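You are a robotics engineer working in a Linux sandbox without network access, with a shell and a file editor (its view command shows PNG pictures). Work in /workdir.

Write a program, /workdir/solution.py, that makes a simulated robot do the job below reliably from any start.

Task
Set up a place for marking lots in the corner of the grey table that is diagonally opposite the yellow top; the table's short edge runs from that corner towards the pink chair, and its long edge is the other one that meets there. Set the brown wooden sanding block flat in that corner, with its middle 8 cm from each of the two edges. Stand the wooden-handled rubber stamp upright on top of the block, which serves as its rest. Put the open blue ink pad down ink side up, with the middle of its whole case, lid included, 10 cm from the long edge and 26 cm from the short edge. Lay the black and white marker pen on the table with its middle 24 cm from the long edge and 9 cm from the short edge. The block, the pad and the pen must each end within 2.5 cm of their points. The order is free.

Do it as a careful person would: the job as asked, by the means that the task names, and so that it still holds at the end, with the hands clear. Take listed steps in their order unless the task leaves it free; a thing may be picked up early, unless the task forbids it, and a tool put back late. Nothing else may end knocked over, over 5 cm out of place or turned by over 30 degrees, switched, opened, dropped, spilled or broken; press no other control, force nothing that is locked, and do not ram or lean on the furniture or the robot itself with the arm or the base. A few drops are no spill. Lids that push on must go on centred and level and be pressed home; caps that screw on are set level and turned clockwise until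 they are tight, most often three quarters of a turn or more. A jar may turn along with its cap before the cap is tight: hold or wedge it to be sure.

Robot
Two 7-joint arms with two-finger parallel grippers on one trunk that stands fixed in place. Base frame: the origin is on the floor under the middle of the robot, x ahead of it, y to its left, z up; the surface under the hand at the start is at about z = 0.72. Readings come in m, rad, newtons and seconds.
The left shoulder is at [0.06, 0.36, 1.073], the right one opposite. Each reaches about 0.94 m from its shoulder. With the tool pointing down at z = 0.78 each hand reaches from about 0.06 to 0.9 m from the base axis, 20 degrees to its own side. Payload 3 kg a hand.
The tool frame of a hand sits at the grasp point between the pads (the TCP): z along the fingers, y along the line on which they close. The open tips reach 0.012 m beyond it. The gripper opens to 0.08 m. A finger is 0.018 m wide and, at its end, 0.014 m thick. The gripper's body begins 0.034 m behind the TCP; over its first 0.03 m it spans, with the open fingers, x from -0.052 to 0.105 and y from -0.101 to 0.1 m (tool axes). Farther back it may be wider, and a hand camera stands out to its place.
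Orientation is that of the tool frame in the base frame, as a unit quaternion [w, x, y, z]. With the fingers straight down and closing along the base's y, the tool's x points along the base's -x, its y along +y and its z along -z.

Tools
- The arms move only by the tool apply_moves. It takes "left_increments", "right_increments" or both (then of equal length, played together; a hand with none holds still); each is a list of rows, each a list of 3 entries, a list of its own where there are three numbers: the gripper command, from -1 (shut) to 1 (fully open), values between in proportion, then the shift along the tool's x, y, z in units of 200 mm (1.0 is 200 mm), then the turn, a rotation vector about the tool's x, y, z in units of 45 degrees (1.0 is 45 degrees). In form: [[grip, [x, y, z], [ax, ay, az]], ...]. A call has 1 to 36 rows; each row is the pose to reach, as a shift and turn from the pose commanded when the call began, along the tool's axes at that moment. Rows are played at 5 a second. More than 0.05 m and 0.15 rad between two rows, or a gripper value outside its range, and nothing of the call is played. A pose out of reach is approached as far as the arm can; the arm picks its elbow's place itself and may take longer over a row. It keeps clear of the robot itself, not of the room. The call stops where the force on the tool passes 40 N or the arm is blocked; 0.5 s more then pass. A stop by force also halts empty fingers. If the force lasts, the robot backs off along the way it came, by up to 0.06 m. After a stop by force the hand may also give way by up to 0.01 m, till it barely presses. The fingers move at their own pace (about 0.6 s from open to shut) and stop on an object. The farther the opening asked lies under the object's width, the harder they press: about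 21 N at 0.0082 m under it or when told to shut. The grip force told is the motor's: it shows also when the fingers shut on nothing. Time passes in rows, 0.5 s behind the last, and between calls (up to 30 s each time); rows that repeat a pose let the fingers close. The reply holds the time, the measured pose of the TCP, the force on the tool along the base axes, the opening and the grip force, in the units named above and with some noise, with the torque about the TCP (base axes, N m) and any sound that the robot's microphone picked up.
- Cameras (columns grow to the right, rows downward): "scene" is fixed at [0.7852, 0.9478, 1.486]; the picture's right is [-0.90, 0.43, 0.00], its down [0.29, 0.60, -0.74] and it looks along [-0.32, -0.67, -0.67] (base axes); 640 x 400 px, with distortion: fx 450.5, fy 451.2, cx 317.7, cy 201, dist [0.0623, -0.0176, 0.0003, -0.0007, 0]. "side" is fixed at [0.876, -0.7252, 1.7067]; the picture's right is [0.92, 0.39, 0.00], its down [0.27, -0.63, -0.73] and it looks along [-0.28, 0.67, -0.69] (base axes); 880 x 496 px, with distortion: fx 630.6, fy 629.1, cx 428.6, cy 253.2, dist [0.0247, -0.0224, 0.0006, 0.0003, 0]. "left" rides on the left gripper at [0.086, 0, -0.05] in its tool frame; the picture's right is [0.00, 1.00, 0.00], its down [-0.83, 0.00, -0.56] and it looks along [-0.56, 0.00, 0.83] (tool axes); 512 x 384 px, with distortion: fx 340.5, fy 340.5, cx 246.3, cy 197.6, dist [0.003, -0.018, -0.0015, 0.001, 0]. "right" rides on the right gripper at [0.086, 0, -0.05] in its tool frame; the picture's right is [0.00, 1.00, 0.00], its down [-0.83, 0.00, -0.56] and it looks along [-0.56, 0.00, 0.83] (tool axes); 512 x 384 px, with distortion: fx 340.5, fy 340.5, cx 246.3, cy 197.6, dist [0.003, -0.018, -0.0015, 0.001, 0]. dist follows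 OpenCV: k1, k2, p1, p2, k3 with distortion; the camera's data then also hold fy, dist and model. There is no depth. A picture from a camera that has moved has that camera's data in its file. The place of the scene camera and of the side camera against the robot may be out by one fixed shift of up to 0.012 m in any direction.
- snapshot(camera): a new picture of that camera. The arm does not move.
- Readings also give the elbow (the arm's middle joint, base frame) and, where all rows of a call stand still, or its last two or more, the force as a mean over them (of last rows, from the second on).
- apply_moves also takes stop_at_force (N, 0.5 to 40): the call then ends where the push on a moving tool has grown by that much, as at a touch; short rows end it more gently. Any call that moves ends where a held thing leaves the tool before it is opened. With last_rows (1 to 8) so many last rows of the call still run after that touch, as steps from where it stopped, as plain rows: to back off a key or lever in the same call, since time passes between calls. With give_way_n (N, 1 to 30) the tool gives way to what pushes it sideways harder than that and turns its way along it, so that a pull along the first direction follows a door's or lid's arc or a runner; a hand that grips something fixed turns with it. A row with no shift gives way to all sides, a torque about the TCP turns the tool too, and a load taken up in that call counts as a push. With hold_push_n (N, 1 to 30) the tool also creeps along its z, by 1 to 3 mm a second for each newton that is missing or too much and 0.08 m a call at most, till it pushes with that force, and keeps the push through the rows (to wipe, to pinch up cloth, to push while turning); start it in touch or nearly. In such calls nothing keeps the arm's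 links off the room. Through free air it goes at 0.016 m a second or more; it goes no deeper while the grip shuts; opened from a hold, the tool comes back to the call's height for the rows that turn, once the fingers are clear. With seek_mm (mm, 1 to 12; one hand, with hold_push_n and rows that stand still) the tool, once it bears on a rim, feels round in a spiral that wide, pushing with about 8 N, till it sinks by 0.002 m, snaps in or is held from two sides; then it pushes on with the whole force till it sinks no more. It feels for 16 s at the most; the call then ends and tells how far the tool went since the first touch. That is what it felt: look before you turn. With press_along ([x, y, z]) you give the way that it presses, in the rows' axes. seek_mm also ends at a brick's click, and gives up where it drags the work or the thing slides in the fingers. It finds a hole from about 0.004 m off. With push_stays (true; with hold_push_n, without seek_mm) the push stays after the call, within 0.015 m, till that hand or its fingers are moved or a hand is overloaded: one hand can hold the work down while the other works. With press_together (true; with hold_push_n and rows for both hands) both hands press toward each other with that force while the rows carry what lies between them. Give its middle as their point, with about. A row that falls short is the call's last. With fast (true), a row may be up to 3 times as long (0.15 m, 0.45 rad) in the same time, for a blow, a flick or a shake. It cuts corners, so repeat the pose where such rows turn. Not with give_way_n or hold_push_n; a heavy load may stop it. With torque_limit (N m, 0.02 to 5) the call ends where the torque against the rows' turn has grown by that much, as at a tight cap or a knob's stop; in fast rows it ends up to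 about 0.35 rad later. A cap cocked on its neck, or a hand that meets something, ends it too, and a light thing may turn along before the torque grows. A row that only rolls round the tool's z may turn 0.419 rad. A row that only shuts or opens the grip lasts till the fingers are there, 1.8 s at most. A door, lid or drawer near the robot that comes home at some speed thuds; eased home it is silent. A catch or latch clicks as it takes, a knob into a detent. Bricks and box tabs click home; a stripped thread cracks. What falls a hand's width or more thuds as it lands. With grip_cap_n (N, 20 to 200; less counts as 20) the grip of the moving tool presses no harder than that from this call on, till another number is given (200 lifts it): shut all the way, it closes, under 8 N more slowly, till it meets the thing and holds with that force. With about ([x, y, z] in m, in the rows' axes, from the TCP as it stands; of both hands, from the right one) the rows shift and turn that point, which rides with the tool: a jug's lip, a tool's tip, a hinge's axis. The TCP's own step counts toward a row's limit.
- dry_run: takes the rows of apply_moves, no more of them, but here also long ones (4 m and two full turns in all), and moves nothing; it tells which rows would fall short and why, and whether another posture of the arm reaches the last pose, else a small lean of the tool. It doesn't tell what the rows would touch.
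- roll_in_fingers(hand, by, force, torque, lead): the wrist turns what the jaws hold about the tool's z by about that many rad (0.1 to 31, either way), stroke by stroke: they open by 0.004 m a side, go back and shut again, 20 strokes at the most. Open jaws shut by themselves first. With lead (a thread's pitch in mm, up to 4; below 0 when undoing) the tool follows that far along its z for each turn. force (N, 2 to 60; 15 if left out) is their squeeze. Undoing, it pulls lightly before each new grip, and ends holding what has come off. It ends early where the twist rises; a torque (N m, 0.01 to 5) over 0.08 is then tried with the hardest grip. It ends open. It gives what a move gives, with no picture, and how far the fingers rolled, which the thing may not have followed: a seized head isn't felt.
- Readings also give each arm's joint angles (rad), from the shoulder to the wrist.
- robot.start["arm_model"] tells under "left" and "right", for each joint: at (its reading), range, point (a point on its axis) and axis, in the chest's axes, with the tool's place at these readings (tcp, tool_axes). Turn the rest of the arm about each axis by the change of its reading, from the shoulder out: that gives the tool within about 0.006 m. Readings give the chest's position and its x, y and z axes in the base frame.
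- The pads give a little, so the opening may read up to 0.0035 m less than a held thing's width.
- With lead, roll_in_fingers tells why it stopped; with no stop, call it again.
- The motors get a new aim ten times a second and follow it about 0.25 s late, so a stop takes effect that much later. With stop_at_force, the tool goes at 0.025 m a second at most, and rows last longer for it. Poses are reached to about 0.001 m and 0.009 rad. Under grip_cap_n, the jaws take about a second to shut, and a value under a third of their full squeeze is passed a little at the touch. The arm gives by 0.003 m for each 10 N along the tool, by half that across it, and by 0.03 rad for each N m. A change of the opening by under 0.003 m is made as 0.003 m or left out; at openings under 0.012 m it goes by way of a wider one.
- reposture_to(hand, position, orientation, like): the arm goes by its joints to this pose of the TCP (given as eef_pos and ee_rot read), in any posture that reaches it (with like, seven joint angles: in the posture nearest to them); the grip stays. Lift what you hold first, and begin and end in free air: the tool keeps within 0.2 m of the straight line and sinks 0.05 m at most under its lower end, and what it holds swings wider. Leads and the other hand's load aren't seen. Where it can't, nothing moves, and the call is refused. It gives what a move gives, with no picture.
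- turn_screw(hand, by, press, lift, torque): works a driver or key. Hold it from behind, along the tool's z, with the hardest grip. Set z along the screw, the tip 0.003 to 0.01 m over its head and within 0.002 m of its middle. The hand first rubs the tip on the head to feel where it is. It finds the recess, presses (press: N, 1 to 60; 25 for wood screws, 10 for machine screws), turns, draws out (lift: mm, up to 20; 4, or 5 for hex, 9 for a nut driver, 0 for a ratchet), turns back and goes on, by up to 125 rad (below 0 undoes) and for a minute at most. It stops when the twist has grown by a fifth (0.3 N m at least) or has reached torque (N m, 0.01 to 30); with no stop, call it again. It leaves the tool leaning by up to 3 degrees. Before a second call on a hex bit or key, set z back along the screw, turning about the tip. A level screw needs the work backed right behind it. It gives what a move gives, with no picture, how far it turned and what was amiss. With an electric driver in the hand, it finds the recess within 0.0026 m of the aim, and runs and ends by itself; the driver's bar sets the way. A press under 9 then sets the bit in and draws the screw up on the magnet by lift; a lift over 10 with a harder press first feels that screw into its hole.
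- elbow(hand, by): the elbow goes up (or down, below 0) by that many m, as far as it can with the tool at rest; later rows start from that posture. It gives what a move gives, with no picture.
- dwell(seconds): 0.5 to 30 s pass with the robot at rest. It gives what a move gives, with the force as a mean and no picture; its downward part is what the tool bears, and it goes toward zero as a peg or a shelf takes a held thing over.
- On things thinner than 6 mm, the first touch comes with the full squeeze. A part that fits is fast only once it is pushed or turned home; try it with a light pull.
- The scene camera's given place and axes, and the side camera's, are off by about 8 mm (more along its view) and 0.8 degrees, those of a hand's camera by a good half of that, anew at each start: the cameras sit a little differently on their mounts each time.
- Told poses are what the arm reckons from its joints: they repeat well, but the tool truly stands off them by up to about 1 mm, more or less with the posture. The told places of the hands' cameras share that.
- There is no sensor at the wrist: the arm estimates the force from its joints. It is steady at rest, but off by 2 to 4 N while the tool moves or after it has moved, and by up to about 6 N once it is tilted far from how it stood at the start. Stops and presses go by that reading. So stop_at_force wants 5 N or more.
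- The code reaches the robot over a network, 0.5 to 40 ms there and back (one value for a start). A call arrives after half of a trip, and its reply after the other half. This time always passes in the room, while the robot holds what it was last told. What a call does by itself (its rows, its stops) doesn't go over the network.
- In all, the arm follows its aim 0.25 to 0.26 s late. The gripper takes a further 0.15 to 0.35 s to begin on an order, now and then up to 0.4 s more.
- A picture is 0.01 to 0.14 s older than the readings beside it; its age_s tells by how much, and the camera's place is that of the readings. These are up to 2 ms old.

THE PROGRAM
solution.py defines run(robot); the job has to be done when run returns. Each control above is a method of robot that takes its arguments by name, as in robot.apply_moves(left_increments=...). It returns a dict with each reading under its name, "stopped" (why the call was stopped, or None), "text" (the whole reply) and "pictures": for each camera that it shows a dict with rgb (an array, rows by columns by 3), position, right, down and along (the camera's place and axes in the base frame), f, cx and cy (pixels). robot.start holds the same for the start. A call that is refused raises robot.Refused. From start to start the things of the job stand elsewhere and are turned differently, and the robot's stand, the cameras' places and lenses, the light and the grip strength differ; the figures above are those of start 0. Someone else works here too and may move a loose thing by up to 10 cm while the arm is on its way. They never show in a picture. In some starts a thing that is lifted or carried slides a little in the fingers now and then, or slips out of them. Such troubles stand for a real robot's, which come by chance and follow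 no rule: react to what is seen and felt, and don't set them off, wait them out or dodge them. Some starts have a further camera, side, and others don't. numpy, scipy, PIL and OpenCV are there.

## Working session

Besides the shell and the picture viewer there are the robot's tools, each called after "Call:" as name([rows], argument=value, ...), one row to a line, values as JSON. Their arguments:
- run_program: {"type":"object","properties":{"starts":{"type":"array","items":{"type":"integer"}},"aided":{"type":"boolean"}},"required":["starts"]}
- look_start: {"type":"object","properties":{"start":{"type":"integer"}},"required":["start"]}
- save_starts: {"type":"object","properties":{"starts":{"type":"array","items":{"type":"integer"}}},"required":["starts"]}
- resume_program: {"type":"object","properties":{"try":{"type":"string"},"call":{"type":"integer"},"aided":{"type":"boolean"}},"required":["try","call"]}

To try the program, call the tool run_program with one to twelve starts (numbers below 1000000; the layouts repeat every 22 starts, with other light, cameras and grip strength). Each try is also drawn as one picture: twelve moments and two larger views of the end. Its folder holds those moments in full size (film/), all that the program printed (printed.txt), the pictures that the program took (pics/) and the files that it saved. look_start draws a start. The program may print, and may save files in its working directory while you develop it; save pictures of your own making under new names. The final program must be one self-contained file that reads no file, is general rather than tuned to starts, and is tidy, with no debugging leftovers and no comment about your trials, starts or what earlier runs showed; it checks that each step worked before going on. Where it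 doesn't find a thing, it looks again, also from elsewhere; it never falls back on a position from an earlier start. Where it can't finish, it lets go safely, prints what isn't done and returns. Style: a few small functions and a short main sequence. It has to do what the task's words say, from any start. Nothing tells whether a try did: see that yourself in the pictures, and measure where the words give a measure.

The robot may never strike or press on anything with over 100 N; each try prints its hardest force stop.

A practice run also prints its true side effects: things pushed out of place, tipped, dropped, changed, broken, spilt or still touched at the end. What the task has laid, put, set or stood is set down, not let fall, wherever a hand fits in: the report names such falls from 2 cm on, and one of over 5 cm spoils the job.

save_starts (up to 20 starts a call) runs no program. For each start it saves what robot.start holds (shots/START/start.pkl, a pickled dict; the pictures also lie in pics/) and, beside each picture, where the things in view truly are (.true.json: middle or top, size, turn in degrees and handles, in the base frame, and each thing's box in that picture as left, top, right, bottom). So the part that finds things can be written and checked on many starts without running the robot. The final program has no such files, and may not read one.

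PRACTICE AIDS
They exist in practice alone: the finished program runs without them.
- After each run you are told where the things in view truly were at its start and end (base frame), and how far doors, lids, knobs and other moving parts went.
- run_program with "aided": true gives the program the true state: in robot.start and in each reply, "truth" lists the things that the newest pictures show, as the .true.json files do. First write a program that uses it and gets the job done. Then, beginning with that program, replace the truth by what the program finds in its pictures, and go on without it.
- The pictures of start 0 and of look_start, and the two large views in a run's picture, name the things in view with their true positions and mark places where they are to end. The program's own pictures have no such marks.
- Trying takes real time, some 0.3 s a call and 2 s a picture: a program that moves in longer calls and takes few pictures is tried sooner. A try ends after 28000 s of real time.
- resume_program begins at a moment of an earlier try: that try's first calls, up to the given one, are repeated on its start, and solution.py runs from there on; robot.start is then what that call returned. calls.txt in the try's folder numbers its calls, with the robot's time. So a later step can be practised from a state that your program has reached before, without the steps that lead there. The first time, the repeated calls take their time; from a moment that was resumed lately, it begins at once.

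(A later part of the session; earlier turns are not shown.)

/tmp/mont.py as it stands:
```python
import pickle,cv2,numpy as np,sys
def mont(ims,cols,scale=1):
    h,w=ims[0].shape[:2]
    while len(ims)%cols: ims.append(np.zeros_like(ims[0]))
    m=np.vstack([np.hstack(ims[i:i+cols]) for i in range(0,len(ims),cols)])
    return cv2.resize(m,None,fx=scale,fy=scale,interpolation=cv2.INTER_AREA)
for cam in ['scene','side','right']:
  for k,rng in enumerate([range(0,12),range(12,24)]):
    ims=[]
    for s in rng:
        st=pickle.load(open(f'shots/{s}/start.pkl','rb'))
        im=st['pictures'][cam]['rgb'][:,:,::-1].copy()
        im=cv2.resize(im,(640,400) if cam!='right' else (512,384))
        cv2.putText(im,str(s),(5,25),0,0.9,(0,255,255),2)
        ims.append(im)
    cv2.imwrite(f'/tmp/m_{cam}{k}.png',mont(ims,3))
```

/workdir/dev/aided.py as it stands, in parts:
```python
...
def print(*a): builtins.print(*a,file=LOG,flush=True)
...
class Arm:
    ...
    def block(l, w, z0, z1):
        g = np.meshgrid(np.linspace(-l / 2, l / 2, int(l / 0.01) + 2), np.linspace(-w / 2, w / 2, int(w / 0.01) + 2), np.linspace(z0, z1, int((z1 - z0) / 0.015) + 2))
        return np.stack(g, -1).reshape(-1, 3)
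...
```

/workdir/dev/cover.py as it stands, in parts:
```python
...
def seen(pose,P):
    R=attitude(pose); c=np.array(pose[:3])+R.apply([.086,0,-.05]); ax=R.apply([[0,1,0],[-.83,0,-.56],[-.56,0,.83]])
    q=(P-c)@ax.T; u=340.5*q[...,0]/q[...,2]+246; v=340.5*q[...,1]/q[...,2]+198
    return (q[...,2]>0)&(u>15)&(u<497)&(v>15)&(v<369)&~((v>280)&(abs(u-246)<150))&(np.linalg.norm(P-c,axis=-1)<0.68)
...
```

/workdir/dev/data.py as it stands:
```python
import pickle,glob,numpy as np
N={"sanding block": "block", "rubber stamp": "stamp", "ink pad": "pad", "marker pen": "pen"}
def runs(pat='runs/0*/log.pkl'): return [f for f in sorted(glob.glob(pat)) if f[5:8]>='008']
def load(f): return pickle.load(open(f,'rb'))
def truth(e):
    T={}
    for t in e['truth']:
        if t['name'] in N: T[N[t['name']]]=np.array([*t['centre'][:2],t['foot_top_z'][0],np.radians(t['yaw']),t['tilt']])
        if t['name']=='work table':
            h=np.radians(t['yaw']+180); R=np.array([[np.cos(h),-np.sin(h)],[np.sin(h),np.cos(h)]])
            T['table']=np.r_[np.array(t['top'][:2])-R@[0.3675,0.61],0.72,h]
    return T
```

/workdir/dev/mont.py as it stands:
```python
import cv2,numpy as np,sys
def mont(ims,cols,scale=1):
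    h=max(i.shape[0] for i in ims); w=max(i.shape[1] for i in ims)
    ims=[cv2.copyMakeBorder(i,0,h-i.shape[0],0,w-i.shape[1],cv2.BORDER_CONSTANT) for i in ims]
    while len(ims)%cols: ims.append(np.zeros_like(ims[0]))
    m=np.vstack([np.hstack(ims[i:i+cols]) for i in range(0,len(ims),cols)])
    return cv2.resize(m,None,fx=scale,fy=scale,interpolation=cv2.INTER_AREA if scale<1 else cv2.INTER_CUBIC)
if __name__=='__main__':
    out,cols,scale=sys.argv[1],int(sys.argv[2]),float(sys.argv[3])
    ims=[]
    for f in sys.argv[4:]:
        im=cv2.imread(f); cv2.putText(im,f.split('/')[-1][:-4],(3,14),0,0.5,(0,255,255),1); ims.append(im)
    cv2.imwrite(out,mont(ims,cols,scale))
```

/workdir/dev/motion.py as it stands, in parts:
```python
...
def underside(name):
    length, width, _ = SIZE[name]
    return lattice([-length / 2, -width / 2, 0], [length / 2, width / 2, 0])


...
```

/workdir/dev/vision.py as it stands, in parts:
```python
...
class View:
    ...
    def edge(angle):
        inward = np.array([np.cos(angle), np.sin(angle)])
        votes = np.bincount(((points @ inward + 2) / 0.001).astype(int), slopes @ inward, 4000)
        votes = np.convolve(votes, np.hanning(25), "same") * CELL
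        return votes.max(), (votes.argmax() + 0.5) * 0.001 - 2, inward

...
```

View /workdir/tmp/a.png

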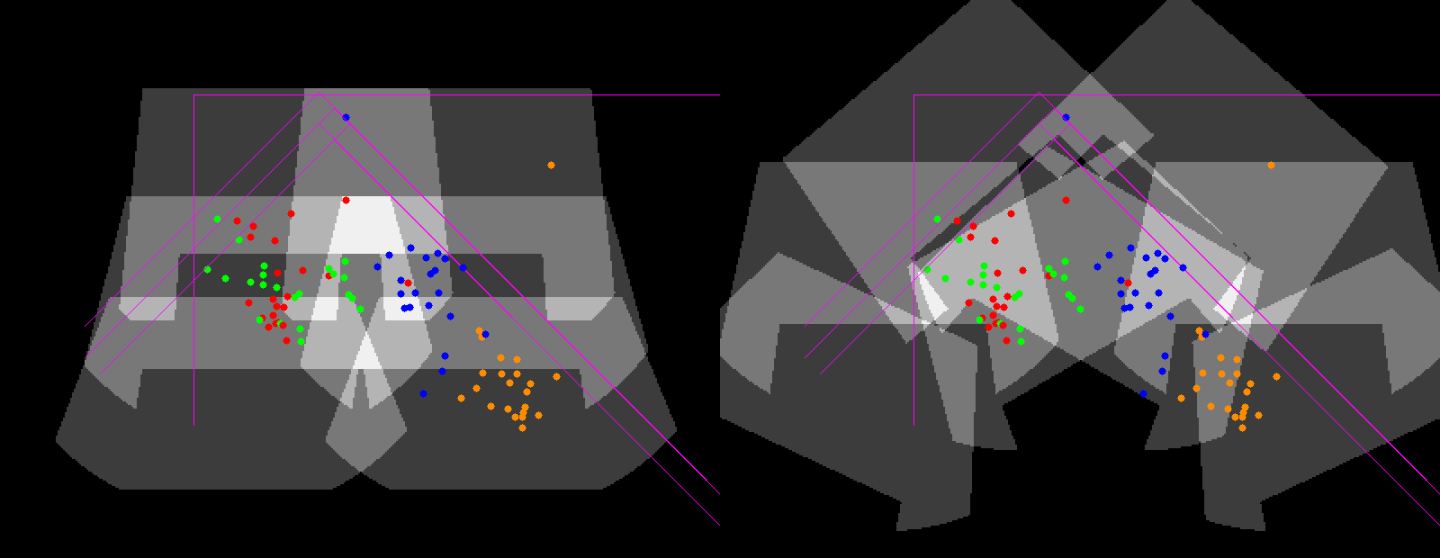

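```bash
cd /workdir; cat > dev/main.py <<'E'
"""Sets up a place for marking lots: block, ink pad and pen at their points by the table's corner, the stamp on the block.

Each round surveys the table with the hand cameras and then moves one thing that is not yet in place.
A hand's pose is [x, y, z, yaw, tilt]; a thing's place is [x, y, z, yaw] of the middle of its underside.
"""
import itertools
from collections import namedtuple

import cv2
import numpy as np
from scipy.spatial.transform import Rotation

TABLE_Z = 0.72
TRAVEL_Z = 0.97
SIZES = {"block": (0.11, 0.062, 0.03), "pad": (0.11, 0.144, 0.016), "pen": (0.135, 0.02, 0.018), "stamp": (0.062, 0.032, 0.078)}
POINTS = {"block": (0.08, 0.08), "pad": (0.10, 0.26), "pen": (0.24, 0.09)}  # from the long edge, from the short edge
TOLERANCE = 0.015
MAX_ROUNDS = 20

# Poses of the left hand; the right hand takes their mirror images.
PARK = (0.565, 0.6, 1.04, 0, 0)
LOOKOUTS = [(0.7, 0.3, 1.1, 0, 0), (0.56, 0.24, 1.12, 0, 0.21), (0.42, 0.18, 1.12, 0, 0.44)]
OTHER_LOOKOUTS = [(0.7, 0.48, 1.06, 0.4, 0), (0.5, 0.44, 1.1, 0, 0.26), (0.55, 0.1, 1.1, -0.5, 0.17), (0.7, 0.1, 1.05, 0, 0)]


# ---------------------------------------------------------------- geometry

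def wrap(angle):
    return (angle + np.pi) % (2 * np.pi) - np.pi


def distance(a, b):
    return np.linalg.norm((a - b)[..., :2], axis=-1)


def lattice(low, high, step):
    axes = [np.linspace(a, b, int(np.ceil((b - a) / step - 1e-6)) + 1) for a, b in zip(low, high)]
    return np.stack(np.meshgrid(*axes, indexing="ij"), -1).reshape(-1, len(axes))


def box(length, width, height, step=0.003):
    return lattice([-length / 2, -width / 2, 0], [length / 2, width / 2, height], step)


def placed(points, place):
    """Points given in the frame of a place, or of many places, in the base frame."""
    x, y, z = np.float32(points).T
    px, py, pz, yaw = np.float32(place).T[:4, :, None] if np.ndim(place) > 1 else place[:4]
    return np.stack([px + x * np.cos(yaw) - y * np.sin(yaw), py + x * np.sin(yaw) + y * np.cos(yaw), pz + z], -1)


def attitude(pose):
    return Rotation.from_euler("ZY", np.asarray(pose)[..., 3:] + [0, np.pi])


def at_height(pose, z):
    return np.array([*pose[:2], z, *pose[3:]])


def polyline(stops, step, turn):
    parts = []
    for a, b in zip(stops, stops[1:]):
        count = int(max(np.linalg.norm(b[:3] - a[:3]) / step, np.abs(b[3:] - a[3:]).sum() / turn)) + 1
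        parts.append(np.linspace(a, b, count + 1)[1:])
    return np.vstack(parts)


CELL = 0.004
GRID = lattice([-0.2, -0.8, TABLE_Z], [1.4 - CELL, 0.8 - CELL, TABLE_Z], CELL).reshape(400, 400, 3)


def cells(points):
    """The index into GRID of the cells under these points."""
    index = np.clip(np.rint((points - GRID[0, 0]) / CELL), 0, len(GRID) - 1).astype(int)
    return index[..., 0], index[..., 1]


# ---------------------------------------------------------------- pictures

FINGERTIP = (0.007, 0, 0.012)  # the edge of the shut pads that the hand's camera sees, in the tool frame
PADS_WIDTH = 0.0172

# Ranges of log brightness, log red/green and log blue/green against the table's grey, and the softness of their limits.
COLOURS = {
    "bare": ([-0.6, -0.09, -0.07], [0.25, 0.07, 0.055], 0.04),
    "wood": ([-1.4, 0.06, -0.6], [0.7, 0.42, -0.17], 0.1),
    "ink": ([-1.4, -1.0, 0.2], [0.6, -0.1, 1.0], 0.1),
    "yellow": ([-0.8, 0.0, -1.6], [0.5, 0.35, -0.62], 0.1),
    "pink": ([-0.8, 0.6, 0.4], [0.5, 1.6, 1.3], 0.1),
}


class View:
    """A picture of a hand's camera, as maps of colour classes that can be read at points in space."""

    def __init__(self, picture, fingertip, opening):
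        self.lens = np.array([[picture["f"], 0, picture["cx"]], [0, picture["fy"], picture["cy"]], [0, 0, 1]])
        self.axes = np.array([picture["right"], picture["down"], picture["along"]])
        self.position, self.fingertip, self.opening = np.array(picture["position"]), fingertip, opening
        rgb = cv2.undistort(np.ascontiguousarray(picture["rgb"]), self.lens, np.array(picture["dist"], float))
        self.maps = {"logs": np.log(cv2.GaussianBlur(np.float32(rgb), (0, 0), 1) + 8)}

    def develop(self, grey, tip):
        """Corrects the camera's place by where the fingertip shows, sorts the colours and masks the fingers."""
        self.position = self.fingertip - tip[2] * np.linalg.solve(self.lens, [*tip[:2], 1]) @ self.axes
        red, green, blue = cv2.split(self.maps["logs"] - np.float32(grey))
        colour = np.dstack([(red + green + blue) / 3, red - green, blue - green])
        rows, columns = np.indices(red.shape)
        beside = np.abs(columns - tip[0]) - self.opening / 2 * self.lens[0, 0] / tip[2]
        colour[(rows > tip[1] - 8) & (beside > -14) & (beside < 130)] = np.nan
        colour[:3] = colour[-3:] = colour[:, :4] = colour[:, -4:] = np.nan
        self.maps = {"light": colour[..., 0] / 0.25, "dark": colour[..., 0] / -0.35}
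        for name, (low, high, soft) in COLOURS.items():
            self.maps[name] = np.float32(np.clip(np.minimum(colour - low, high - colour).min(-1) / soft + 0.5, 0, 1))
        return self

    def sample(self, channel, points):
        """The map's values where an array [n, m, 3] of points appears; nan where they can't be seen."""
        image = np.float32(points - self.position) @ np.float32(self.lens @ self.axes).T
        pixels = image[..., :2] / np.maximum(image[..., 2:], 1e-4)
        return cv2.remap(self.maps[channel], pixels, None, cv2.INTER_LINEAR, borderValue=(np.nan,) * 3)


def steepest(profile):
    """Where a profile falls most steeply, to a fraction of a pixel."""
    fall = -np.gradient(profile)
    weights = np.maximum(fall - fall.max() / 2, 1e-9) * (np.abs(np.arange(len(fall)) - fall.argmax()) < 4)
    return np.average(np.arange(len(fall)), weights=weights)


def calibrate(views):
    """The table's grey, and the column, row and depth of the shut fingers' tip, from several views of one camera."""
    ahead = lattice([0.45, -0.3, TABLE_Z], [0.8, 0.3, TABLE_Z], 0.01)[None]
    grey = np.nanmedian(np.hstack([view.sample("logs", ahead) for view in views])[0], axis=0)
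    light = np.max([view.maps["logs"].mean(-1) for view in views], axis=0)
    column = 200 + np.argmin(cv2.blur(light, (55, 15))[348, 200:295])
    row = 265 + steepest(light[265:350, column - 15:column + 15].mean(1))
    across = light[round(row) + 4:round(row) + 20].mean(0)
    left = column - 50 + steepest(across[column - 50:column])
    right = column + 50 - steepest(across[column + 50:column:-1])
    return grey, np.array([(left + right) / 2, row, PADS_WIDTH * views[0].lens[0, 0] / (right - left)])


def mean_seen(values, unseen):
    count = np.isfinite(values).sum(0)
    return np.float32(np.where(count > 0, np.nansum(values, 0) / np.maximum(count, 1), unseen))


def mosaic(views, channel, height=0.0, unseen=0.0):
    return mean_seen([view.sample(channel, GRID + [0, 0, height]) for view in views], unseen)


# ---------------------------------------------------------------- finding the table and the things

class Table(namedtuple("Table", "corner short long")):
    """The corner opposite the yellow top, and the directions of the two edges that leave it."""

    def place(self, from_long, from_short, turn=0.0):
        x, y = self.corner + from_long * self.short + from_short * self.long
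        return np.array([x, y, TABLE_Z, np.arctan2(self.short[1], self.short[0]) + turn])

    def area(self, margin):
        from_long, from_short = ((GRID[..., :2] - self.corner) @ way for way in (self.short, self.long))
        return (from_long > margin) & (from_long < 0.7) & (from_short > margin) & (from_short < 1.2)


def find_table(views):
    yellow, pink = (GRID[mosaic(views, colour) > 0.6][:, :2] for colour in ("yellow", "pink"))
    slopes = np.nan_to_num(np.dstack(np.gradient(mosaic(views, "bare", unseen=np.nan))))
    steep = np.linalg.norm(slopes, axis=-1) > 0.05
    points, slopes = GRID[steep][:, :2], slopes[steep]

    def longest_edge(angle):
        inward = np.array([np.cos(angle), np.sin(angle)])
        votes = np.bincount(((points @ inward + 2) / 0.001).astype(int), slopes @ inward, 4000)
        votes = np.convolve(votes, np.hanning(25), "same") * CELL
        return votes.max(), ((votes.argmax() + 0.5) * 0.001 - 2) * inward, inward

    edges = [longest_edge(angle) for angle in np.radians(np.arange(0, 360, 0.25))]
    lengths = np.reshape([edge[0] for edge in edges], (4, -1))
    sides = edges[np.argmax((lengths ** 2).sum(0))::lengths.shape[1]]
    corners = [(a[1] + b[1], a[2], b[2]) for a, b in zip(sides, sides[1:] + sides[:1]) if min(a[0], b[0]) > 0.15]
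    if not corners or min(len(yellow), len(pink)) < 30:
        return None
    corner, *ways = max(corners, key=lambda found: distance(found[0], np.median(yellow, 0)))
    return Table(corner, *sorted(ways, key=lambda way: way @ (corner - np.median(pink, 0))))


Outline = namedtuple("Outline", "channel points normals heights")


def rectangle(channel, length, width, heights, middle=(0, 0)):
    points, normals, half = [], [], np.array([length, width]) / 2
    for normal in np.array([[1, 0], [-1, 0], [0, 1], [0, -1]]):
        side = half * normal[::-1]
        for share in np.linspace(-0.7, 0.7, int(np.abs(side).sum() / 0.007) + 1):
            points.append(middle + half * normal + share * side)
            normals.append(normal)
    return Outline(channel, np.array(points), np.array(normals), heights)


ROUND = np.array([[np.cos(angle), np.sin(angle)] for angle in np.arange(20) * np.pi / 10])
KNOB = Outline("wood", 0.016 * ROUND, ROUND, (0.067, 0.055))
OUTLINES = {
    "block": [rectangle("wood", 0.109, 0.06, (0.028, 0.002))],
    "pad": [rectangle("ink", 0.1, 0.062, (0.011,), (0, -0.036)), rectangle("dark", 0.112, 0.074, (0.005,), (0, 0.035))],
    "pen": [rectangle("dark", 0.053, 0.019, (0.012,), (0.044, 0)), rectangle("light", 0.077, 0.016, (0.012,), (-0.0215, 0))],
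    "stamp": [KNOB, rectangle("wood", 0.062, 0.031, (0.016, 0.003))],
}
LEAST_SCORE = {"block": 0.42, "pad": 0.28, "pen": 0.62, "stamp": 0.46, "knob": 0.55, "close": 0.45}


def match(views, outlines, places, depths, unseen):
    """For each place, how well the views show these outlines there: near 1 for a clear step of colour all round."""
    scores = []
    for channel, points, normals, heights in outlines:
        rings = itertools.product([-1, 1], heights, depths)
        probes = placed(np.vstack([np.c_[points + side * depth * normals, [z] * len(points)] for side, z, depth in rings]), places)
        values = np.reshape([view.sample(channel, probes) for view in views], (len(views), len(places), 2, len(heights), -1))
        steps = np.fmax.reduce(values[:, :, 0] - values[:, :, 1], axis=2)
        scores.append(mean_seen(np.clip(steps, -1, 1), unseen).mean(1))
    return (np.mean(scores, 0) + np.min(scores, 0)) / 2


def refine(views, outlines, guess, unseen=0.0, pull=0.0):
    """The best place near a guess, and its score; pull is the cost of each metre away from the guess."""
    place = guess
    for span in 0.008 / 2 ** np.arange(5):
        places = place + lattice([-1, -1, 0, -1], [1, 1, 0, 1], 0.5) * [span, span, 0, 16 * span]
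        scores = match(views, outlines, places, (0.0012, 0.003, 0.005), unseen) - pull * distance(places, guess)
        place = places[scores.argmax()]
    return place, scores.max()


def search(views, outlines, area, height=0.0):
    """The best place within an area of GRID, and its score, for a thing that stands that high over the table."""
    first = outlines[0]
    layer = mosaic(views, first.channel, height + first.heights[0])
    scale = np.ptp(first.points, axis=0).min() / CELL / 3
    blobs = np.where(area, cv2.GaussianBlur(layer, (0, 0), scale) - cv2.GaussianBlur(layer, (0, 0), 2 * scale), -9)
    seeds = GRID[::2, ::2].reshape(-1, 3)[np.argsort(-blobs[::2, ::2], axis=None)[:120]]
    places = np.vstack([np.c_[seeds - placed([*first.points.mean(0), -height], [0, 0, 0, yaw]), [yaw] * len(seeds)]
                        for yaw in np.radians(np.arange(0, 360, 10))])
    best = places[np.argsort(-match(views, outlines, places, (0.006,), 0.0))[:4]]
    return max((refine(views, outlines, place) for place in best), key=lambda found: found[1])


def find_things(views, table):
    things, area = {}, table.area(-0.01)
    for name, (length, width, _) in SIZES.items():
        place, score = search(views, OUTLINES[name], area)
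        if score > LEAST_SCORE[name]:
            things[name] = place
            area[cells(placed(box(length + 0.02, width + 0.02, 0), place))] = False
    return things


def find_clutter(views, table, things):
    """The cells of the table on which something else lies: those that are in sight but bare in no view."""
    layers = [view.sample("bare", GRID) for view in views]
    for (view, layer), (name, place) in itertools.product(zip(views, layers), things.items()):
        rays = placed(box(*np.add(SIZES[name], [0.014, 0.014, 0])), place) - view.position
        layer[cells(view.position + rays * (TABLE_Z - view.position[2]) / rays[:, 2:])] = np.nan
    return cv2.morphologyEx(np.uint8((np.fmax.reduce(layers) < 0.3) & table.area(0.015)), cv2.MORPH_OPEN, np.ones((5, 5)))


# ---------------------------------------------------------------- the arms

class Arm:
    def __init__(self, robot, name, side):
        self.robot, self.name, self.side = robot, name, side
        self.shoulder = np.array([0.06, 0.36 * side, 1.073])
        self.state, self.opening, self.calibration = robot.start, 0.08, None

    def read(self, key):
        return self.state[f"{self.name}_{key}"]

    def rotation(self):
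        return Rotation.from_quat(np.roll(self.read("ee_rot"), -1))

    def pose(self):
        axes = self.rotation().as_matrix()
        return self.unwound([*self.read("eef_pos"), np.arctan2(-axes[0, 1], axes[1, 1]), np.arctan2(axes[2, 0], -axes[2, 2])])

    def mirrored(self, pose):
        return np.multiply(pose, [1, self.side, 1, self.side, 1])

    def bearing(self, pose):
        return np.arctan2(pose[1] - self.shoulder[1], pose[0] - self.shoulder[0])

    def twist(self, pose):
        """How far the last joint is from the middle of its range."""
        return pose[3] - self.bearing(pose) + self.side * np.pi / 4

    def unwound(self, pose):
        return np.add(pose, [0, 0, 0, wrap(self.twist(pose)) - self.twist(pose), 0])

    def stretch(self, pose):
        """The distance from the shoulder to the wrist."""
        span, (yaw, tilt) = pose[:3] - self.shoulder, pose[3:]
        along = -span @ [np.sin(tilt) * np.cos(yaw), np.sin(tilt) * np.sin(yaw), np.cos(tilt)]
        return np.hypot(along - 0.207, np.sqrt(span @ span - along ** 2) - 0.088)

    def reaches(self, pose):
        return abs(self.twist(pose)) < 2.65 and all(0.205 < self.stretch(at_height(pose, z)) < 0.712 for z in (pose[2], TRAVEL_Z))

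    def rows(self, poses):
        poses, back = np.array(poses), self.rotation().inv()
        shifts = back.apply(poses[:, :3] - self.read("eef_pos")) / 0.2
        turns = (back * attitude(poses)).as_rotvec()
        for last, turn in zip(turns, turns[1:]):
            if np.linalg.norm(turn - last) > np.pi:
                turn *= 1 - 2 * np.pi / np.linalg.norm(turn)
        rows = [[self.opening / 0.04 - 1, shift.tolist(), turn.tolist()] for shift, turn in zip(shifts, turns / (np.pi / 4))]
        return {f"{self.name}_increments": rows}

    def call(self, control, **arguments):
        try:
            self.state = control(**arguments)
        except self.robot.Refused:
            return False
        return not self.state["stopped"]

    def can_follow(self, *stops):
        try:
            return "every row is in reach" in self.robot.dry_run(**self.rows(polyline([self.pose(), *stops], 0.5, 1.0)))
        except self.robot.Refused:
            return False

    def move(self, *stops, step=0.025, **limits):
        """Goes straight from stop to stop; True if it arrived."""
        path = polyline([self.pose(), *stops], step, 0.12)
        parts = np.array_split(path, (len(path) + 34) // 35)
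        return (all(self.call(self.robot.apply_moves, **self.rows([*part, part[-1]]), **limits) for part in parts)
                and np.linalg.norm(self.pose()[:3] - path[-1, :3]) < 0.008)

    def lower(self, pose):
        """Goes down to a pose or until it touches something; returns the height that was left."""
        for _ in range(2):
            if self.move(pose, step=0.008 if self.pose()[2] - pose[2] > 0.1 else 0.005, stop_at_force=7):
                break
        return self.pose()[2] - pose[2]

    def travel(self, pose):
        """Rises clear of the table and swings to a pose above it, with the elbow up."""
        if self.pose()[2] < TRAVEL_Z - 0.01:
            self.move(at_height(self.pose(), TRAVEL_Z))
        like = [-self.side * self.bearing(pose), 0.3, 0, 1.8, 0, 1.0, self.side * (pose[3] - self.bearing(pose))]
        return self.pose()[2] > TRAVEL_Z - 0.03 and self.call(
            self.robot.reposture_to, hand=self.name, position=pose[:3].tolist(),
            orientation=np.roll(attitude(pose).as_quat(), 1).tolist(), like=like)

    def park(self):
        self.travel(self.mirrored(PARK))

    def set_fingers(self, opening):
        self.opening = opening
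        self.call(self.robot.apply_moves, **self.rows([self.pose()] * 2))

    def shuts_on(self, width):
        self.set_fingers(0)
        return width / 2 < self.read("grip_width") < width + 0.009

    def snapshot(self):
        picture = self.robot.snapshot(camera=self.name)["pictures"][self.name]
        return View(picture, self.rotation().apply(FINGERTIP) + self.read("eef_pos"), self.read("grip_width"))

    def look_from(self, poses):
        self.set_fingers(0)
        views = [self.snapshot() for pose in poses if self.travel(pose)]
        self.park()
        if views and not self.calibration:
            self.calibration = calibrate(views)
        return [view.develop(*self.calibration) for view in views]


# ---------------------------------------------------------------- planning a move

class Grip(namedtuple("Grip", "at turn tilt opening width spare cost")):
    """The TCP and the hand's yaw in the thing's frame; spare is how much higher the hand may take it."""

    def pose(self, arm, place):
        return arm.unwound([*placed(self.at, place), place[3] + self.turn, self.tilt])

    def hand(self):
        """Points on the underside of the open fingers and of the gripper's body, in the frame of the hand's pose."""
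        finger = lattice([-0.009, self.opening / 2, 0.012], [0.009, self.opening / 2 + 0.015, 0.012], 0.01)
        body = lattice([-0.052, -0.1, -0.034], [0.105, 0.1, -0.034], 0.015)
        lean = attitude([0, 0, 0, 0, self.tilt])
        return lean.apply(np.vstack([finger, finger * [1, -1, 1]])), lean.apply(body)


def grips(name):
    """The ways to take a thing; a hand that leans, or holds it off its middle, costs more."""
    for tilt in np.radians([0, -12, -20, 15, 30, 40]):
        if name == "stamp":  # under the bulge of the knob, from which it hangs
            for turn in np.arange(12) * np.pi / 6:
                at = attitude([0, 0, 0, turn, tilt]).apply([0, 0, 0.016]) + [0, 0, 0.062]
                yield Grip(at, turn, tilt, 0.06, 0.025, 0.008, 4 * abs(tilt))
            continue
        z = 0.012 * np.cos(tilt) + 0.009 * abs(np.sin(tilt))
        for turn, x in itertools.product([0, np.pi], np.linspace(-0.045, 0.045, 7)):
            cost = 4 * abs(tilt) + 60 * abs(x)
            if name == "block":
                yield Grip((x, 0, z + 0.005), turn, tilt, 0.08, 0.062, 0.014, cost)
            if name == "pen":
                yield Grip((x + 0.005, 0, z + 0.002), turn, tilt, 0.036, 0.016, 0.005, cost)
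            if name == "pad":  # across the tray
                yield Grip((x, -0.035, z + 0.005), turn, tilt, 0.08, 0.073, 0.007, cost)
            if name == "pad" and tilt == 0 and abs(x) < 0.04:  # by the lid's outer wall
                yield Grip((x, 0.071, z + 0.005), turn, tilt, 0.024, 0.0024, 0.002, cost + 5)


class Relief:
    """How high the table is covered by clutter and by the things that stay where they are."""

    def __init__(self, things, clutter):
        heights = np.zeros(clutter.shape, np.float32)
        for name, place in things.items():
            for length, width, height in [(0.062, 0.032, 0.02), (0.032, 0.032, 0.078)] if name == "stamp" else [SIZES[name]]:
                under = cells(placed(box(length, width, 0, CELL / 2), place))
                heights[under] = np.maximum(heights[under], place[2] + height - TABLE_Z)
        self.clutter, self.heights = clutter, cv2.dilate(heights, np.ones((3, 3)))
        rough = cv2.dilate(np.maximum(self.heights, 0.02 * np.float32(clutter)), np.ones((5, 5)))
        self.safe_z = TABLE_Z + rough + np.where(rough > 0, 0.024, 0.016)

    def gap(self, points):
        return (points[:, 2] - TABLE_Z - self.heights[cells(points)]).min()

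    def crowding(self, fingers, body):
        """The cost of having the hand at these points: endless where it would meet one of the things."""
        if self.gap(fingers) < -0.003 or self.gap(body) < 0.006:
            return np.inf
        return 3 * self.clutter[cells(fingers)].mean() + self.clutter[cells(body)].mean()


Plan = namedtuple("Plan", "name arm grip put relief")


def plans_for(name, start, goals, arms, relief, failed):
    """The best few ways to take a thing from its place to one of the goals."""
    goals = [goal for goal in goals if relief.gap(placed(box(*SIZES[name][:2], 0), goal)) > -0.006]
    options = []
    for grip, arm in itertools.product(grips(name), arms):
        pick, hand = grip.pose(arm, start), grip.hand()

        def cost_at(pose):
            if not arm.reaches(pose):
                return np.inf
            folded = max(0, 0.35 - arm.stretch(at_height(pose, TRAVEL_Z)))
            return relief.crowding(*(placed(part, pose) for part in hand)) + 0.15 * abs(pose[3]) + 10 * folded

        cost = grip.cost + cost_at(pick) + abs(pick[1] - arm.shoulder[1]) + sum(2 for pose in failed if np.abs(pose - pick).max() < 0.03)
        for put in [grip.pose(arm, goal) for goal in goals if cost < np.inf]:
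            options.append((cost + cost_at(put) + 0.3 * abs(put[3] - pick[3]), Plan(name, arm, grip, put, relief)))
    return [plan for cost, plan in sorted(options, key=lambda option: option[0])[:8] if cost < np.inf]


def route(plan, pick, table):
    """The hand's way with the thing, as low as can be: round what lies in the way rather than over it."""
    name, _, grip, put, relief = plan
    load = placed(box(*SIZES[name][:2], 0, 0.01) - grip.at, [0, 0, 0, -grip.turn])
    points, ways = np.vstack([load, grip.hand()[1]]), []
    for via in [(pick + put) / 2, *(table.place(*spot) for spot in lattice([0.08, 0.1], [0.4, 0.66], 0.08))]:
        share = distance(via[:2], pick[:2]) / (distance(via[:2], pick[:2]) + distance(via[:2], put[:2]) + 1e-9)
        way = np.vstack([pick, polyline([pick, np.r_[via[:2], (pick + (put - pick) * share)[2:]], put], 0.022, 0.11)])
        swept = placed(points, way)
        z = way[:, 2] + (relief.safe_z[cells(swept)] - swept[..., 2]).max(1)
        z = np.max([z, np.r_[z[1:], put[2] + 0.016], np.r_[pick[2] + 0.016, z[:-1]]], axis=0)
        way[:, 2] = np.minimum(np.maximum.accumulate(z), np.maximum.accumulate(z[::-1])[::-1])
        ways.append(way)
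    return min(ways, key=lambda way: (way[:, 2] - TABLE_Z).sum())


# ---------------------------------------------------------------- the job

class Job:
    def __init__(self, robot):
        self.arms = [Arm(robot, "left", 1), Arm(robot, "right", -1)]
        self.table, self.things, self.clutter = None, {}, None
        self.failed, self.slipped, self.set_aside = [], set(), set()

    def survey(self):
        """Finds the table, the things and the clutter; looks from other places too while anything is missing."""
        views = []
        for lookouts in (LOOKOUTS, OTHER_LOOKOUTS):
            for arm in self.arms:
                views += arm.look_from([arm.mirrored(pose) for pose in lookouts])
            self.table = self.table or (views and find_table(views))
            if not self.table:
                continue
            self.things = find_things(views, self.table)
            if "block" in self.things and "stamp" not in self.things:
                self.find_stamp_on(self.things["block"])
            self.clutter = find_clutter(views, self.table, self.things)
            if len(self.things) == len(SIZES):
                return

    def find_stamp_on(self, block):
        """Looks at a slant from two sides, so that an upright stamp's knob stands out from the block."""
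        views, yaws = [], []
        for turn, arm in itertools.product([90, -90, 60, -120, 120, -60, 30, -150, 150, -30], self.arms):
            yaw = block[3] + np.radians(turn)
            pose = arm.unwound([*placed([-0.14, 0, 0], [*block[:2], TRAVEL_Z, yaw]), yaw, -0.2])
            if len(views) < 2 and arm.reaches(pose) and arm.stretch(pose) > 0.3 and all(abs(wrap(yaw - other)) > 1.3 for other in yaws):
                views += arm.look_from([pose])
                yaws.append(yaw)
        if views:
            place, score = search(views, [KNOB], distance(GRID, block[:3]) < 0.05, SIZES["block"][2])
            if score > LEAST_SCORE["knob"]:
                self.things["stamp"] = np.r_[place[:3], block[3]]

    def goals(self, name):
        if name != "stamp":
            return [self.table.place(*POINTS[name], turn) for turn in np.arange(4) * np.pi / 2]
        return [self.things["block"] + [0, 0, SIZES["block"][2], turn] for turn in (0, np.pi)] if self.in_place("block") else []

    def spare_places(self):
        """Free places near the corner that are nobody's goal."""
        spots = sorted(lattice([0.1, 0.1], [0.42, 0.62], 0.04), key=sum)
        spots = [spot for spot in spots if distance(spot, np.array([*POINTS.values()])).min() > 0.17
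                 and not self.clutter[distance(GRID, self.table.place(*spot)[:3]) < 0.09].any()
                 and min(distance(self.table.place(*spot), place) for place in self.things.values()) > 0.14]
        return [self.table.place(*spot, turn) for spot in spots[:3] for turn in np.arange(4) * np.pi / 2]

    def in_place(self, name):
        return (name in self.things and name not in self.slipped
                and any(np.linalg.norm((self.things[name] - goal)[:3]) < TOLERANCE for goal in self.goals(name)))

    def undone(self):
        return [name for name in SIZES if not self.in_place(name)]

    def plans(self):
        """Moves to a goal first; then, for a thing that is in the way or that no one arm can bring, to a spare place."""
        stacked = "stamp" in self.things and self.things["stamp"][2] > TABLE_Z + 0.01
        names = [name for name in self.undone() if name in self.things and not (name == "block" and stacked)]
        for aside, name in itertools.product([False, True], names):
            if aside and name in self.set_aside and not stacked:
                continue
            if aside:
                self.set_aside.add(name)
            relief = Relief({other: place for other, place in self.things.items() if other != name}, self.clutter)
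            goals = self.spare_places() if aside else self.goals(name)
            yield from plans_for(name, self.things[name], goals, self.arms, relief, self.failed)

    def move_one(self):
        """Carries out the best plan that the arm can follow; False if there is none."""
        for plan in self.plans():
            name, arm, grip, put, _ = plan
            pick = grip.pose(arm, self.things[name])
            way = [pick, *route(plan, pick, self.table)[::4], put, at_height(put, TRAVEL_Z)]
            possible = arm.travel(at_height(pick, TRAVEL_Z)) and arm.can_follow(*way)
            if possible:
                arm.set_fingers(grip.opening)
                if self.take(name, arm, grip):
                    self.carry(plan)
                else:
                    self.failed.append(pick)
                arm.set_fingers(grip.opening)
            arm.park()
            if possible:
                return True
        return False

    def take(self, name, arm, grip):
        """Comes down in stages, making sure at each that the thing is still there, and grips it."""
        for height in (0.075, SIZES[name][2] - grip.at[2] + 0.022, 0):
            view = arm.snapshot().develop(*arm.calibration)
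            place, score = refine([view], OUTLINES[name], self.things[name], unseen=0.4, pull=3)
            if score < LEAST_SCORE["close"] or distance(place, self.things[name]) > 0.014:
                return False
            self.things[name] = place
            if arm.lower(grip.pose(arm, place) + [0, 0, height, 0, 0]) > grip.spare + (0.004 if height else 0):
                return False
        return arm.shuts_on(grip.width)

    def carry(self, plan):
        """Brings the held thing to its goal and lowers it till it stands; where the way is barred, lowers it there."""
        name, arm, grip, put, _ = plan
        way = route(plan, grip.pose(arm, self.things[name]), self.table)
        arrived = arm.move(way[0], step=0.012) and arm.move(*way[1:])
        self.slipped.add(name)
        if arm.shuts_on(grip.width):
            for depth in (0.006, 0.04):
                if arm.lower(at_height(put if arrived else arm.pose(), put[2] - depth)) > 0.002:
                    break
            self.slipped.discard(name)


def run(robot):
    job = Job(robot)
    for arm in job.arms:
        arm.park()
    job.survey()
    for _ in range(MAX_ROUNDS):
        if not job.undone() or not job.move_one():
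            break
        job.survey()
    for name in job.undone():
        print(f"Not done: the {name} is not in its place." if name in job.things else f"Not done: the {name} was not found.")
    if not job.undone():
        print("Done: all four things are in their places.")
E
cat > dev/tail.py <<'E'


# ---- development only
import pickle as _pickle, time as _time
_F = open("log.txt", "w"); _SHOTS = []; _T = {}
_N = {"sanding block": "block", "rubber stamp": "stamp", "ink pad": "pad", "marker pen": "pen"}
def log(*a): print(*a, file=_F, flush=True)
def _snapshot(self):
    r = self.robot.snapshot(camera=self.name); picture = r["pictures"][self.name]; pose = self.pose()
    tr = r.get("truth", [])
    for t in tr:
        if t["name"] in _N: _T[_N[t["name"]]] = np.array([*t["centre"][:2], t["foot_top_z"][0], np.radians(t["yaw"]), t["tilt"]])
        if t["name"] == "work table":
            h = np.radians(t["yaw"] + 180); _T["table"] = np.r_[placed([-0.3675, -0.61, 0], np.r_[t["top"], h]), h]
    tag = "close" if self.opening else "side" if pose[2] < 1.0 else "survey"
    _SHOTS.append(dict(tag=tag, arm=self.name, pic=dict(picture), truth=tr, pose=pose, width=self.read("grip_width"), clock=self.state["clock"]))
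    return View(picture, self.rotation().apply(FINGERTIP) + self.read("eef_pos"), self.read("grip_width"))
Arm.snapshot = _snapshot
def _name(outlines): return next((n for n in OUTLINES if OUTLINES[n] is outlines), "knob")
def _err(n, p):
    t = _T.get("stamp" if n == "knob" else n)
    return "%s" % p.round(3) + ("" if t is None else " err %.1f%s" % (1000 * distance(p[:2], t[:2]), " TILT %d" % t[4] if t[4] > 3 else " up" if t[2] > 0.73 else ""))
_search, _refine, _call, _lower, _shuts, _follow = search, refine, Arm.call, Arm.lower, Arm.shuts_on, Arm.can_follow
def search(views, outlines, *a):
    p, s = _search(views, outlines, *a); log("  S", _name(outlines), "%.2f" % s, _err(_name(outlines), p), "n=%d" % len(views)); return p, s
def refine(views, outlines, guess, **k):
    p, s = _refine(views, outlines, guess, **k)
    if k: log("  T", _name(outlines), "%.2f" % s, "shift %.1f" % (1000 * distance(p, guess)), _err(_name(outlines), p), "#%d" % (len(_SHOTS) - 1))
    return p, s
def call(self, control, **k):
    def wrapped(**k):
        try: return control(**k)
        except self.robot.Refused as e: log("  !! refused", self.name, k.get("position"), str(e)[:200]); raise
    ok = _call(self, wrapped, **k)
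    if self.state["stopped"] and "changed by as much" not in self.state["stopped"]: log("  !! stopped", self.name, self.pose().round(3), self.read("grip_width"), self.state["stopped"][:120], self.state["clock"])
    return ok
def lower(self, pose):
    left = _lower(self, pose)
    if left > 0.0015: log("  lower left %.4f" % left, np.round(self.read("wrist_force"), 0))
    return left
def shuts(self, w):
    ok = _shuts(self, w); log("  shut", self.read("grip_width"), "OK" if ok else "!! EMPTY", self.state["clock"]); return ok
def follow(self, *s):
    ok = _follow(self, *s)
    if not ok: log("  !! dry run fails", self.name, s[0].round(3), s[-2].round(3))
    return ok
Arm.call, Arm.lower, Arm.shuts_on, Arm.can_follow = call, lower, shuts, follow
_take, _carry, _survey = Job.take, Job.carry, Job.survey
def take(self, name, arm, grip):
    log("take", name, arm.name, np.round(grip.at, 3), "tilt", np.degrees(grip.tilt).round(), arm.pose().round(2), arm.state["clock"])
    ok = _take(self, name, arm, grip)
    if not ok: log("  !! take failed")
    return ok
def carry(self, plan):
    way = route(plan, plan.grip.pose(plan.arm, self.things[plan.name]), self.table)
    log("  carry to", plan.put.round(3), "n", len(way), "lift %.3f" % (way[:, 2].max() - TABLE_Z - plan.grip.at[2])); _carry(self, plan)
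def survey(self):
    first = self.table is None; log("survey", max(a.state["clock"] for a in self.arms), "#%d" % len(_SHOTS)); _survey(self)
    if first and self.table:
        log("  table", np.round(self.table.corner, 3), [round(1000 * distance(self.table.place(*p)[:2], placed([*p, 0], _T["table"])[:2]), 1) for p in POINTS.values()] if "table" in _T else "", [a.calibration[1].round(3) for a in self.arms])
    if self.table: log("  undone", self.undone(), {n: round(1000 * distance(self.things[n], self.goals(n)[0])) for n in self.things if self.goals(n) and distance(self.things[n], self.goals(n)[0]) < 0.05})
Job.take, Job.carry, Job.survey = take, carry, survey
_run = run
def run(robot):
    try: _run(robot)
    finally:
        for e in _SHOTS: e["pic"]["rgb"] = cv2.imencode(".png", e["pic"]["rgb"])[1]
        _pickle.dump(_SHOTS, open("shots.pkl", "wb"))
E
cat > dev/evalm.py <<'E'
import sys,time; sys.path.insert(0,'dev')
from data import *
from main import *
import main
from mont import mont
def views_of(L):
    V=[View(e['pic'],e['pose'][:3]+attitude(e['pose']).apply(FINGERTIP),e['width']) for e in L]; cal={}
    for arm in('left','right'): cal[arm]=calibrate([v for v,e in zip(V[:6],L) if e['arm']==arm])
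    return [v.develop(*cal[e['arm']]) for v,e in zip(V,L)]
if __name__=='__main__':
  ims=[]
  for f in runs()[::2]:
    L=load(f)[:6]; V=views_of(L); T={}
    for e in L: T.update(truth(e))
    t0=time.time(); tb=find_table(V); th=find_things(V,tb); cl=find_clutter(V,tb,th); t1=time.time()
    class R: start=None
    job=Job(R); job.table,job.things,job.clutter=tb,th,cl
    p=next(job.plans()); way=route(p,p.grip.pose(p.arm,th[p.name]),tb)
    print(f[5:-8],{n:round(1000*distance(th[n],T[n][:4]),1) for n in th},p.name,p.arm.name,p.grip.at,p.grip.tilt,len(way),round(way[:,2].max()-way[-1,2],3),len(job.spare_places()),'%.1f %.1f'%(t1-t0,time.time()-t1))
    im=np.uint8(mosaic(V,'bare')*120)[...,None].repeat(3,2); im[cl>0]=(0,0,200)
    for n in th: im[cells(placed(box(*SIZES[n][:2],0),th[n]))]=(0,200,0)
    im[cells(way[:,:3])]=(0,255,255)
    for s in job.spare_places(): im[cells(s[:3]+box(.008,.008,0))]=(255,255,0)
    ims.append(im[85:330,60:360])
  cv2.imwrite('tmp/a.png',mont(ims,3,1.6))
E
python dev/evalm.py; wc -l dev/main.py
```

```text
008_start0 {'block': np.float64(2.0), 'pad': np.float64(3.6), 'pen': np.float64(2.7), 'stamp': np.float64(1.4)} block left (np.float64(0.0), 0, np.float64(0.017)) 0.0 31 0.024 12 1.4 0.6
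008_start19 {'block': np.float64(3.8), 'pad': np.float64(4.3), 'pen': np.float64(3.0), 'stamp': np.float64(2.7)} block left (np.float64(0.0), 0, np.float64(0.017)) 0.0 34 0.024 12 1.4 0.5
008_start7 {'block': np.float64(3.0), 'pad': np.float64(2.6), 'pen': np.float64(0.8), 'stamp': np.float64(2.6)} block left (np.float64(0.0), 0, np.float64(0.017)) 0.0 27 0.0 12 1.4 0.5
009_start19 {'block': np.float64(3.7), 'pad': np.float64(4.0), 'pen': np.float64(3.2), 'stamp': np.float64(2.8)} block left (np.float64(0.0), 0, np.float64(0.017)) 0.0 35 0.024 12 1.4 0.6
009_start7 {'block': np.float64(3.3), 'pad': np.float64(2.8), 'pen': np.float64(0.6), 'stamp': np.float64(4.2)} block left (np.float64(0.0), 0, np.float64(0.017)) 0.0 27 0.0 12 1.4 0.5
010_start10 {'block': np.float64(4.5), 'pad': np.float64(5.6), 'pen': np.float64(5.7), 'stamp': np.float64(3.2)} block left (np.float64(0.0), 0, np.float64(0.019892304845413263)) 0.5235987755982988 35 0.024 12 1.5 0.4
010_start12 {'block': np.float64(3.5), 'pad': np.float64(1.9), 'pen': np.float64(0.8), 'stamp': np.float64(1.0)} block left (np.float64(0.0), 0, np.float64(0.019892304845413263)) 0.5235987755982988 36 0.028 12 1.4 0.4
010_start3 {'block': np.float64(2.0), 'pad': np.float64(5.5), 'pen': np.float64(7.3), 'stamp': np.float64(2.6)} block left (np.float64(0.0), 0, np.float64(0.017)) 0.0 29 0.024 12 1.3 0.5
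010_start6 {'block': np.float64(0.4), 'pad': np.float64(1.3), 'pen': np.float64(0.7), 'stamp': np.float64(3.4)} block left (np.float64(0.0), 0, np.float64(0.017)) 0.0 27 0.024 12 1.5 0.5
602 dev/main.py
```

View /workdir/tmp/a.png

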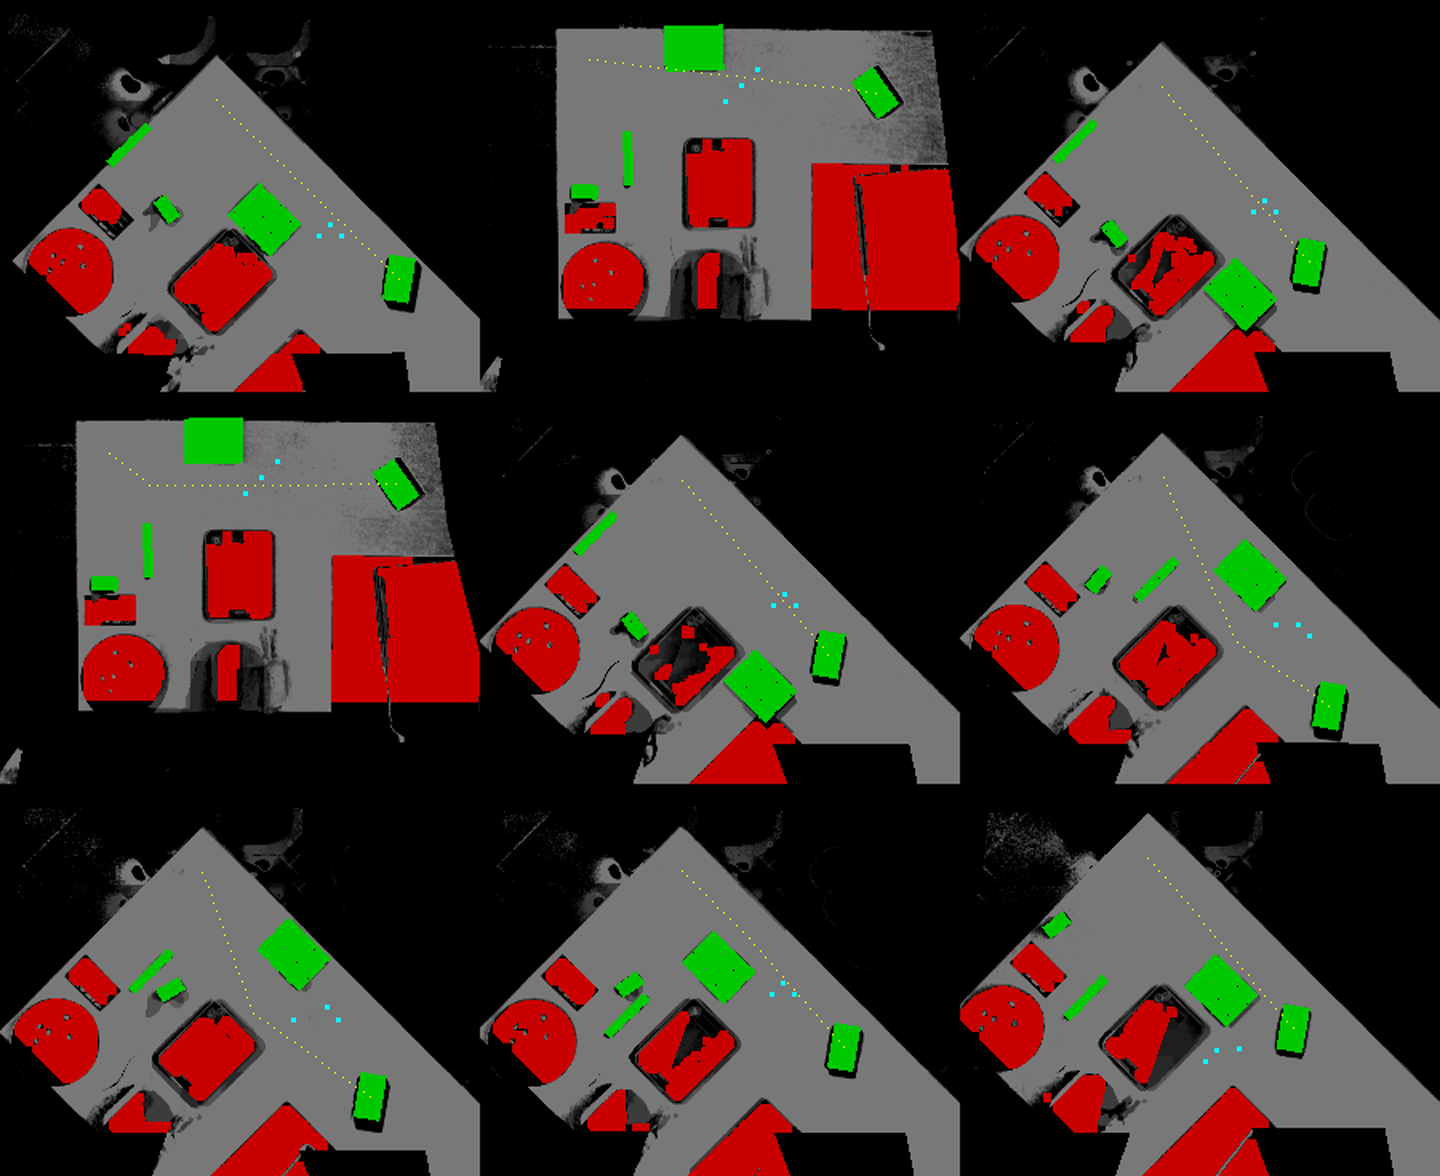

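```bash
cd /workdir; python - <<'E'
s=open('dev/main.py').read()
a=s.index('def find_clutter('); b=s.index('# ---------------------------------------------------------------- the arms')
s=s[:a]+'''def find_clutter(views, table, things):
    """The cells of the table on which something else lies."""
    layers = [view.sample("bare", GRID) for view in views]
    for (view, layer), (name, place) in itertools.product(zip(views, layers), things.items()):
        rays = placed(box(*np.add(SIZES[name], [0.016, 0.016, 0]), 0.002), place) - view.position
        layer[cells(view.position + rays * (TABLE_Z - view.position[2]) / rays[:, 2:])] = np.nan
    clutter = np.uint8((mean_seen(layers, 1.0) < 0.55) & table.area(0.015))
    cv2.drawContours(clutter, cv2.findContours(clutter, cv2.RETR_EXTERNAL, cv2.CHAIN_APPROX_NONE)[0], -1, 1, cv2.FILLED)
    return cv2.morphologyEx(clutter, cv2.MORPH_OPEN, np.ones((5, 5)))


'''+s[b:]
s=s.replace("key=lambda way: (way[:, 2] - TABLE_Z).sum())","key=lambda way: ((way[:, 2] - TABLE_Z - grip.at[2]) ** 2).sum())")
open('dev/main.py','w').write(s)
E
sed -i 's/runs()\[::2\]/runs()[1::2]/; s/{n:round(1000\*distance(th\[n\],T\[n\]\[:4\]),1) for n in th}/[round(float(1000*distance(th[n],T[n][:4])),1) for n in th]/; s/p.grip.at,p.grip.tilt/np.round(p.grip.at,3),round(p.grip.tilt,2)/' dev/evalm.py; python dev/evalm.py; cat dev/main.py dev/tail.py > solution.py
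```

```text
008_start18 [0.8, 4.9, 7.8, 2.5] block left [0.    0.    0.019] -0.21 29 0.024 0 1.4 0.5
008_start5 [2.3, 0.9, 5.1, 4.5] block left [0.045 0.    0.019] -0.35 35 0.009 12 1.4 0.4
008_start9 [1.0, 1.3, 8.4, 3.3] block left [0.    0.    0.017] 0.0 27 0.024 0 1.6 0.5
009_start20 [17.1, 6.1, 1.5, 1.3] block left [0.015 0.    0.019] -0.35 34 0.026 12 1.6 0.5
010_start1 [5.0, 2.7, 4.4, 1.6] block left [0.    0.    0.017] 0.0 28 0.024 0 1.3 0.5
010_start11 [2.9, 5.6, 3.0, 3.1] block left [0.    0.    0.019] -0.35 27 0.024 12 1.5 0.5
010_start2 [3.3, 1.1, 6.9, 5.1] block left [0.    0.    0.019] -0.21 32 0.024 12 1.6 0.5
010_start4 [1.7, 1.9, 0.9, 1.5] block left [0.    0.    0.017] 0.0 25 0.024 0 1.4 0.5
010_start8 [4.5, 4.9, 4.3, 3.8] block left [-0.03   0.     0.019] -0.21 29 0.024 4 1.4 0.4
```

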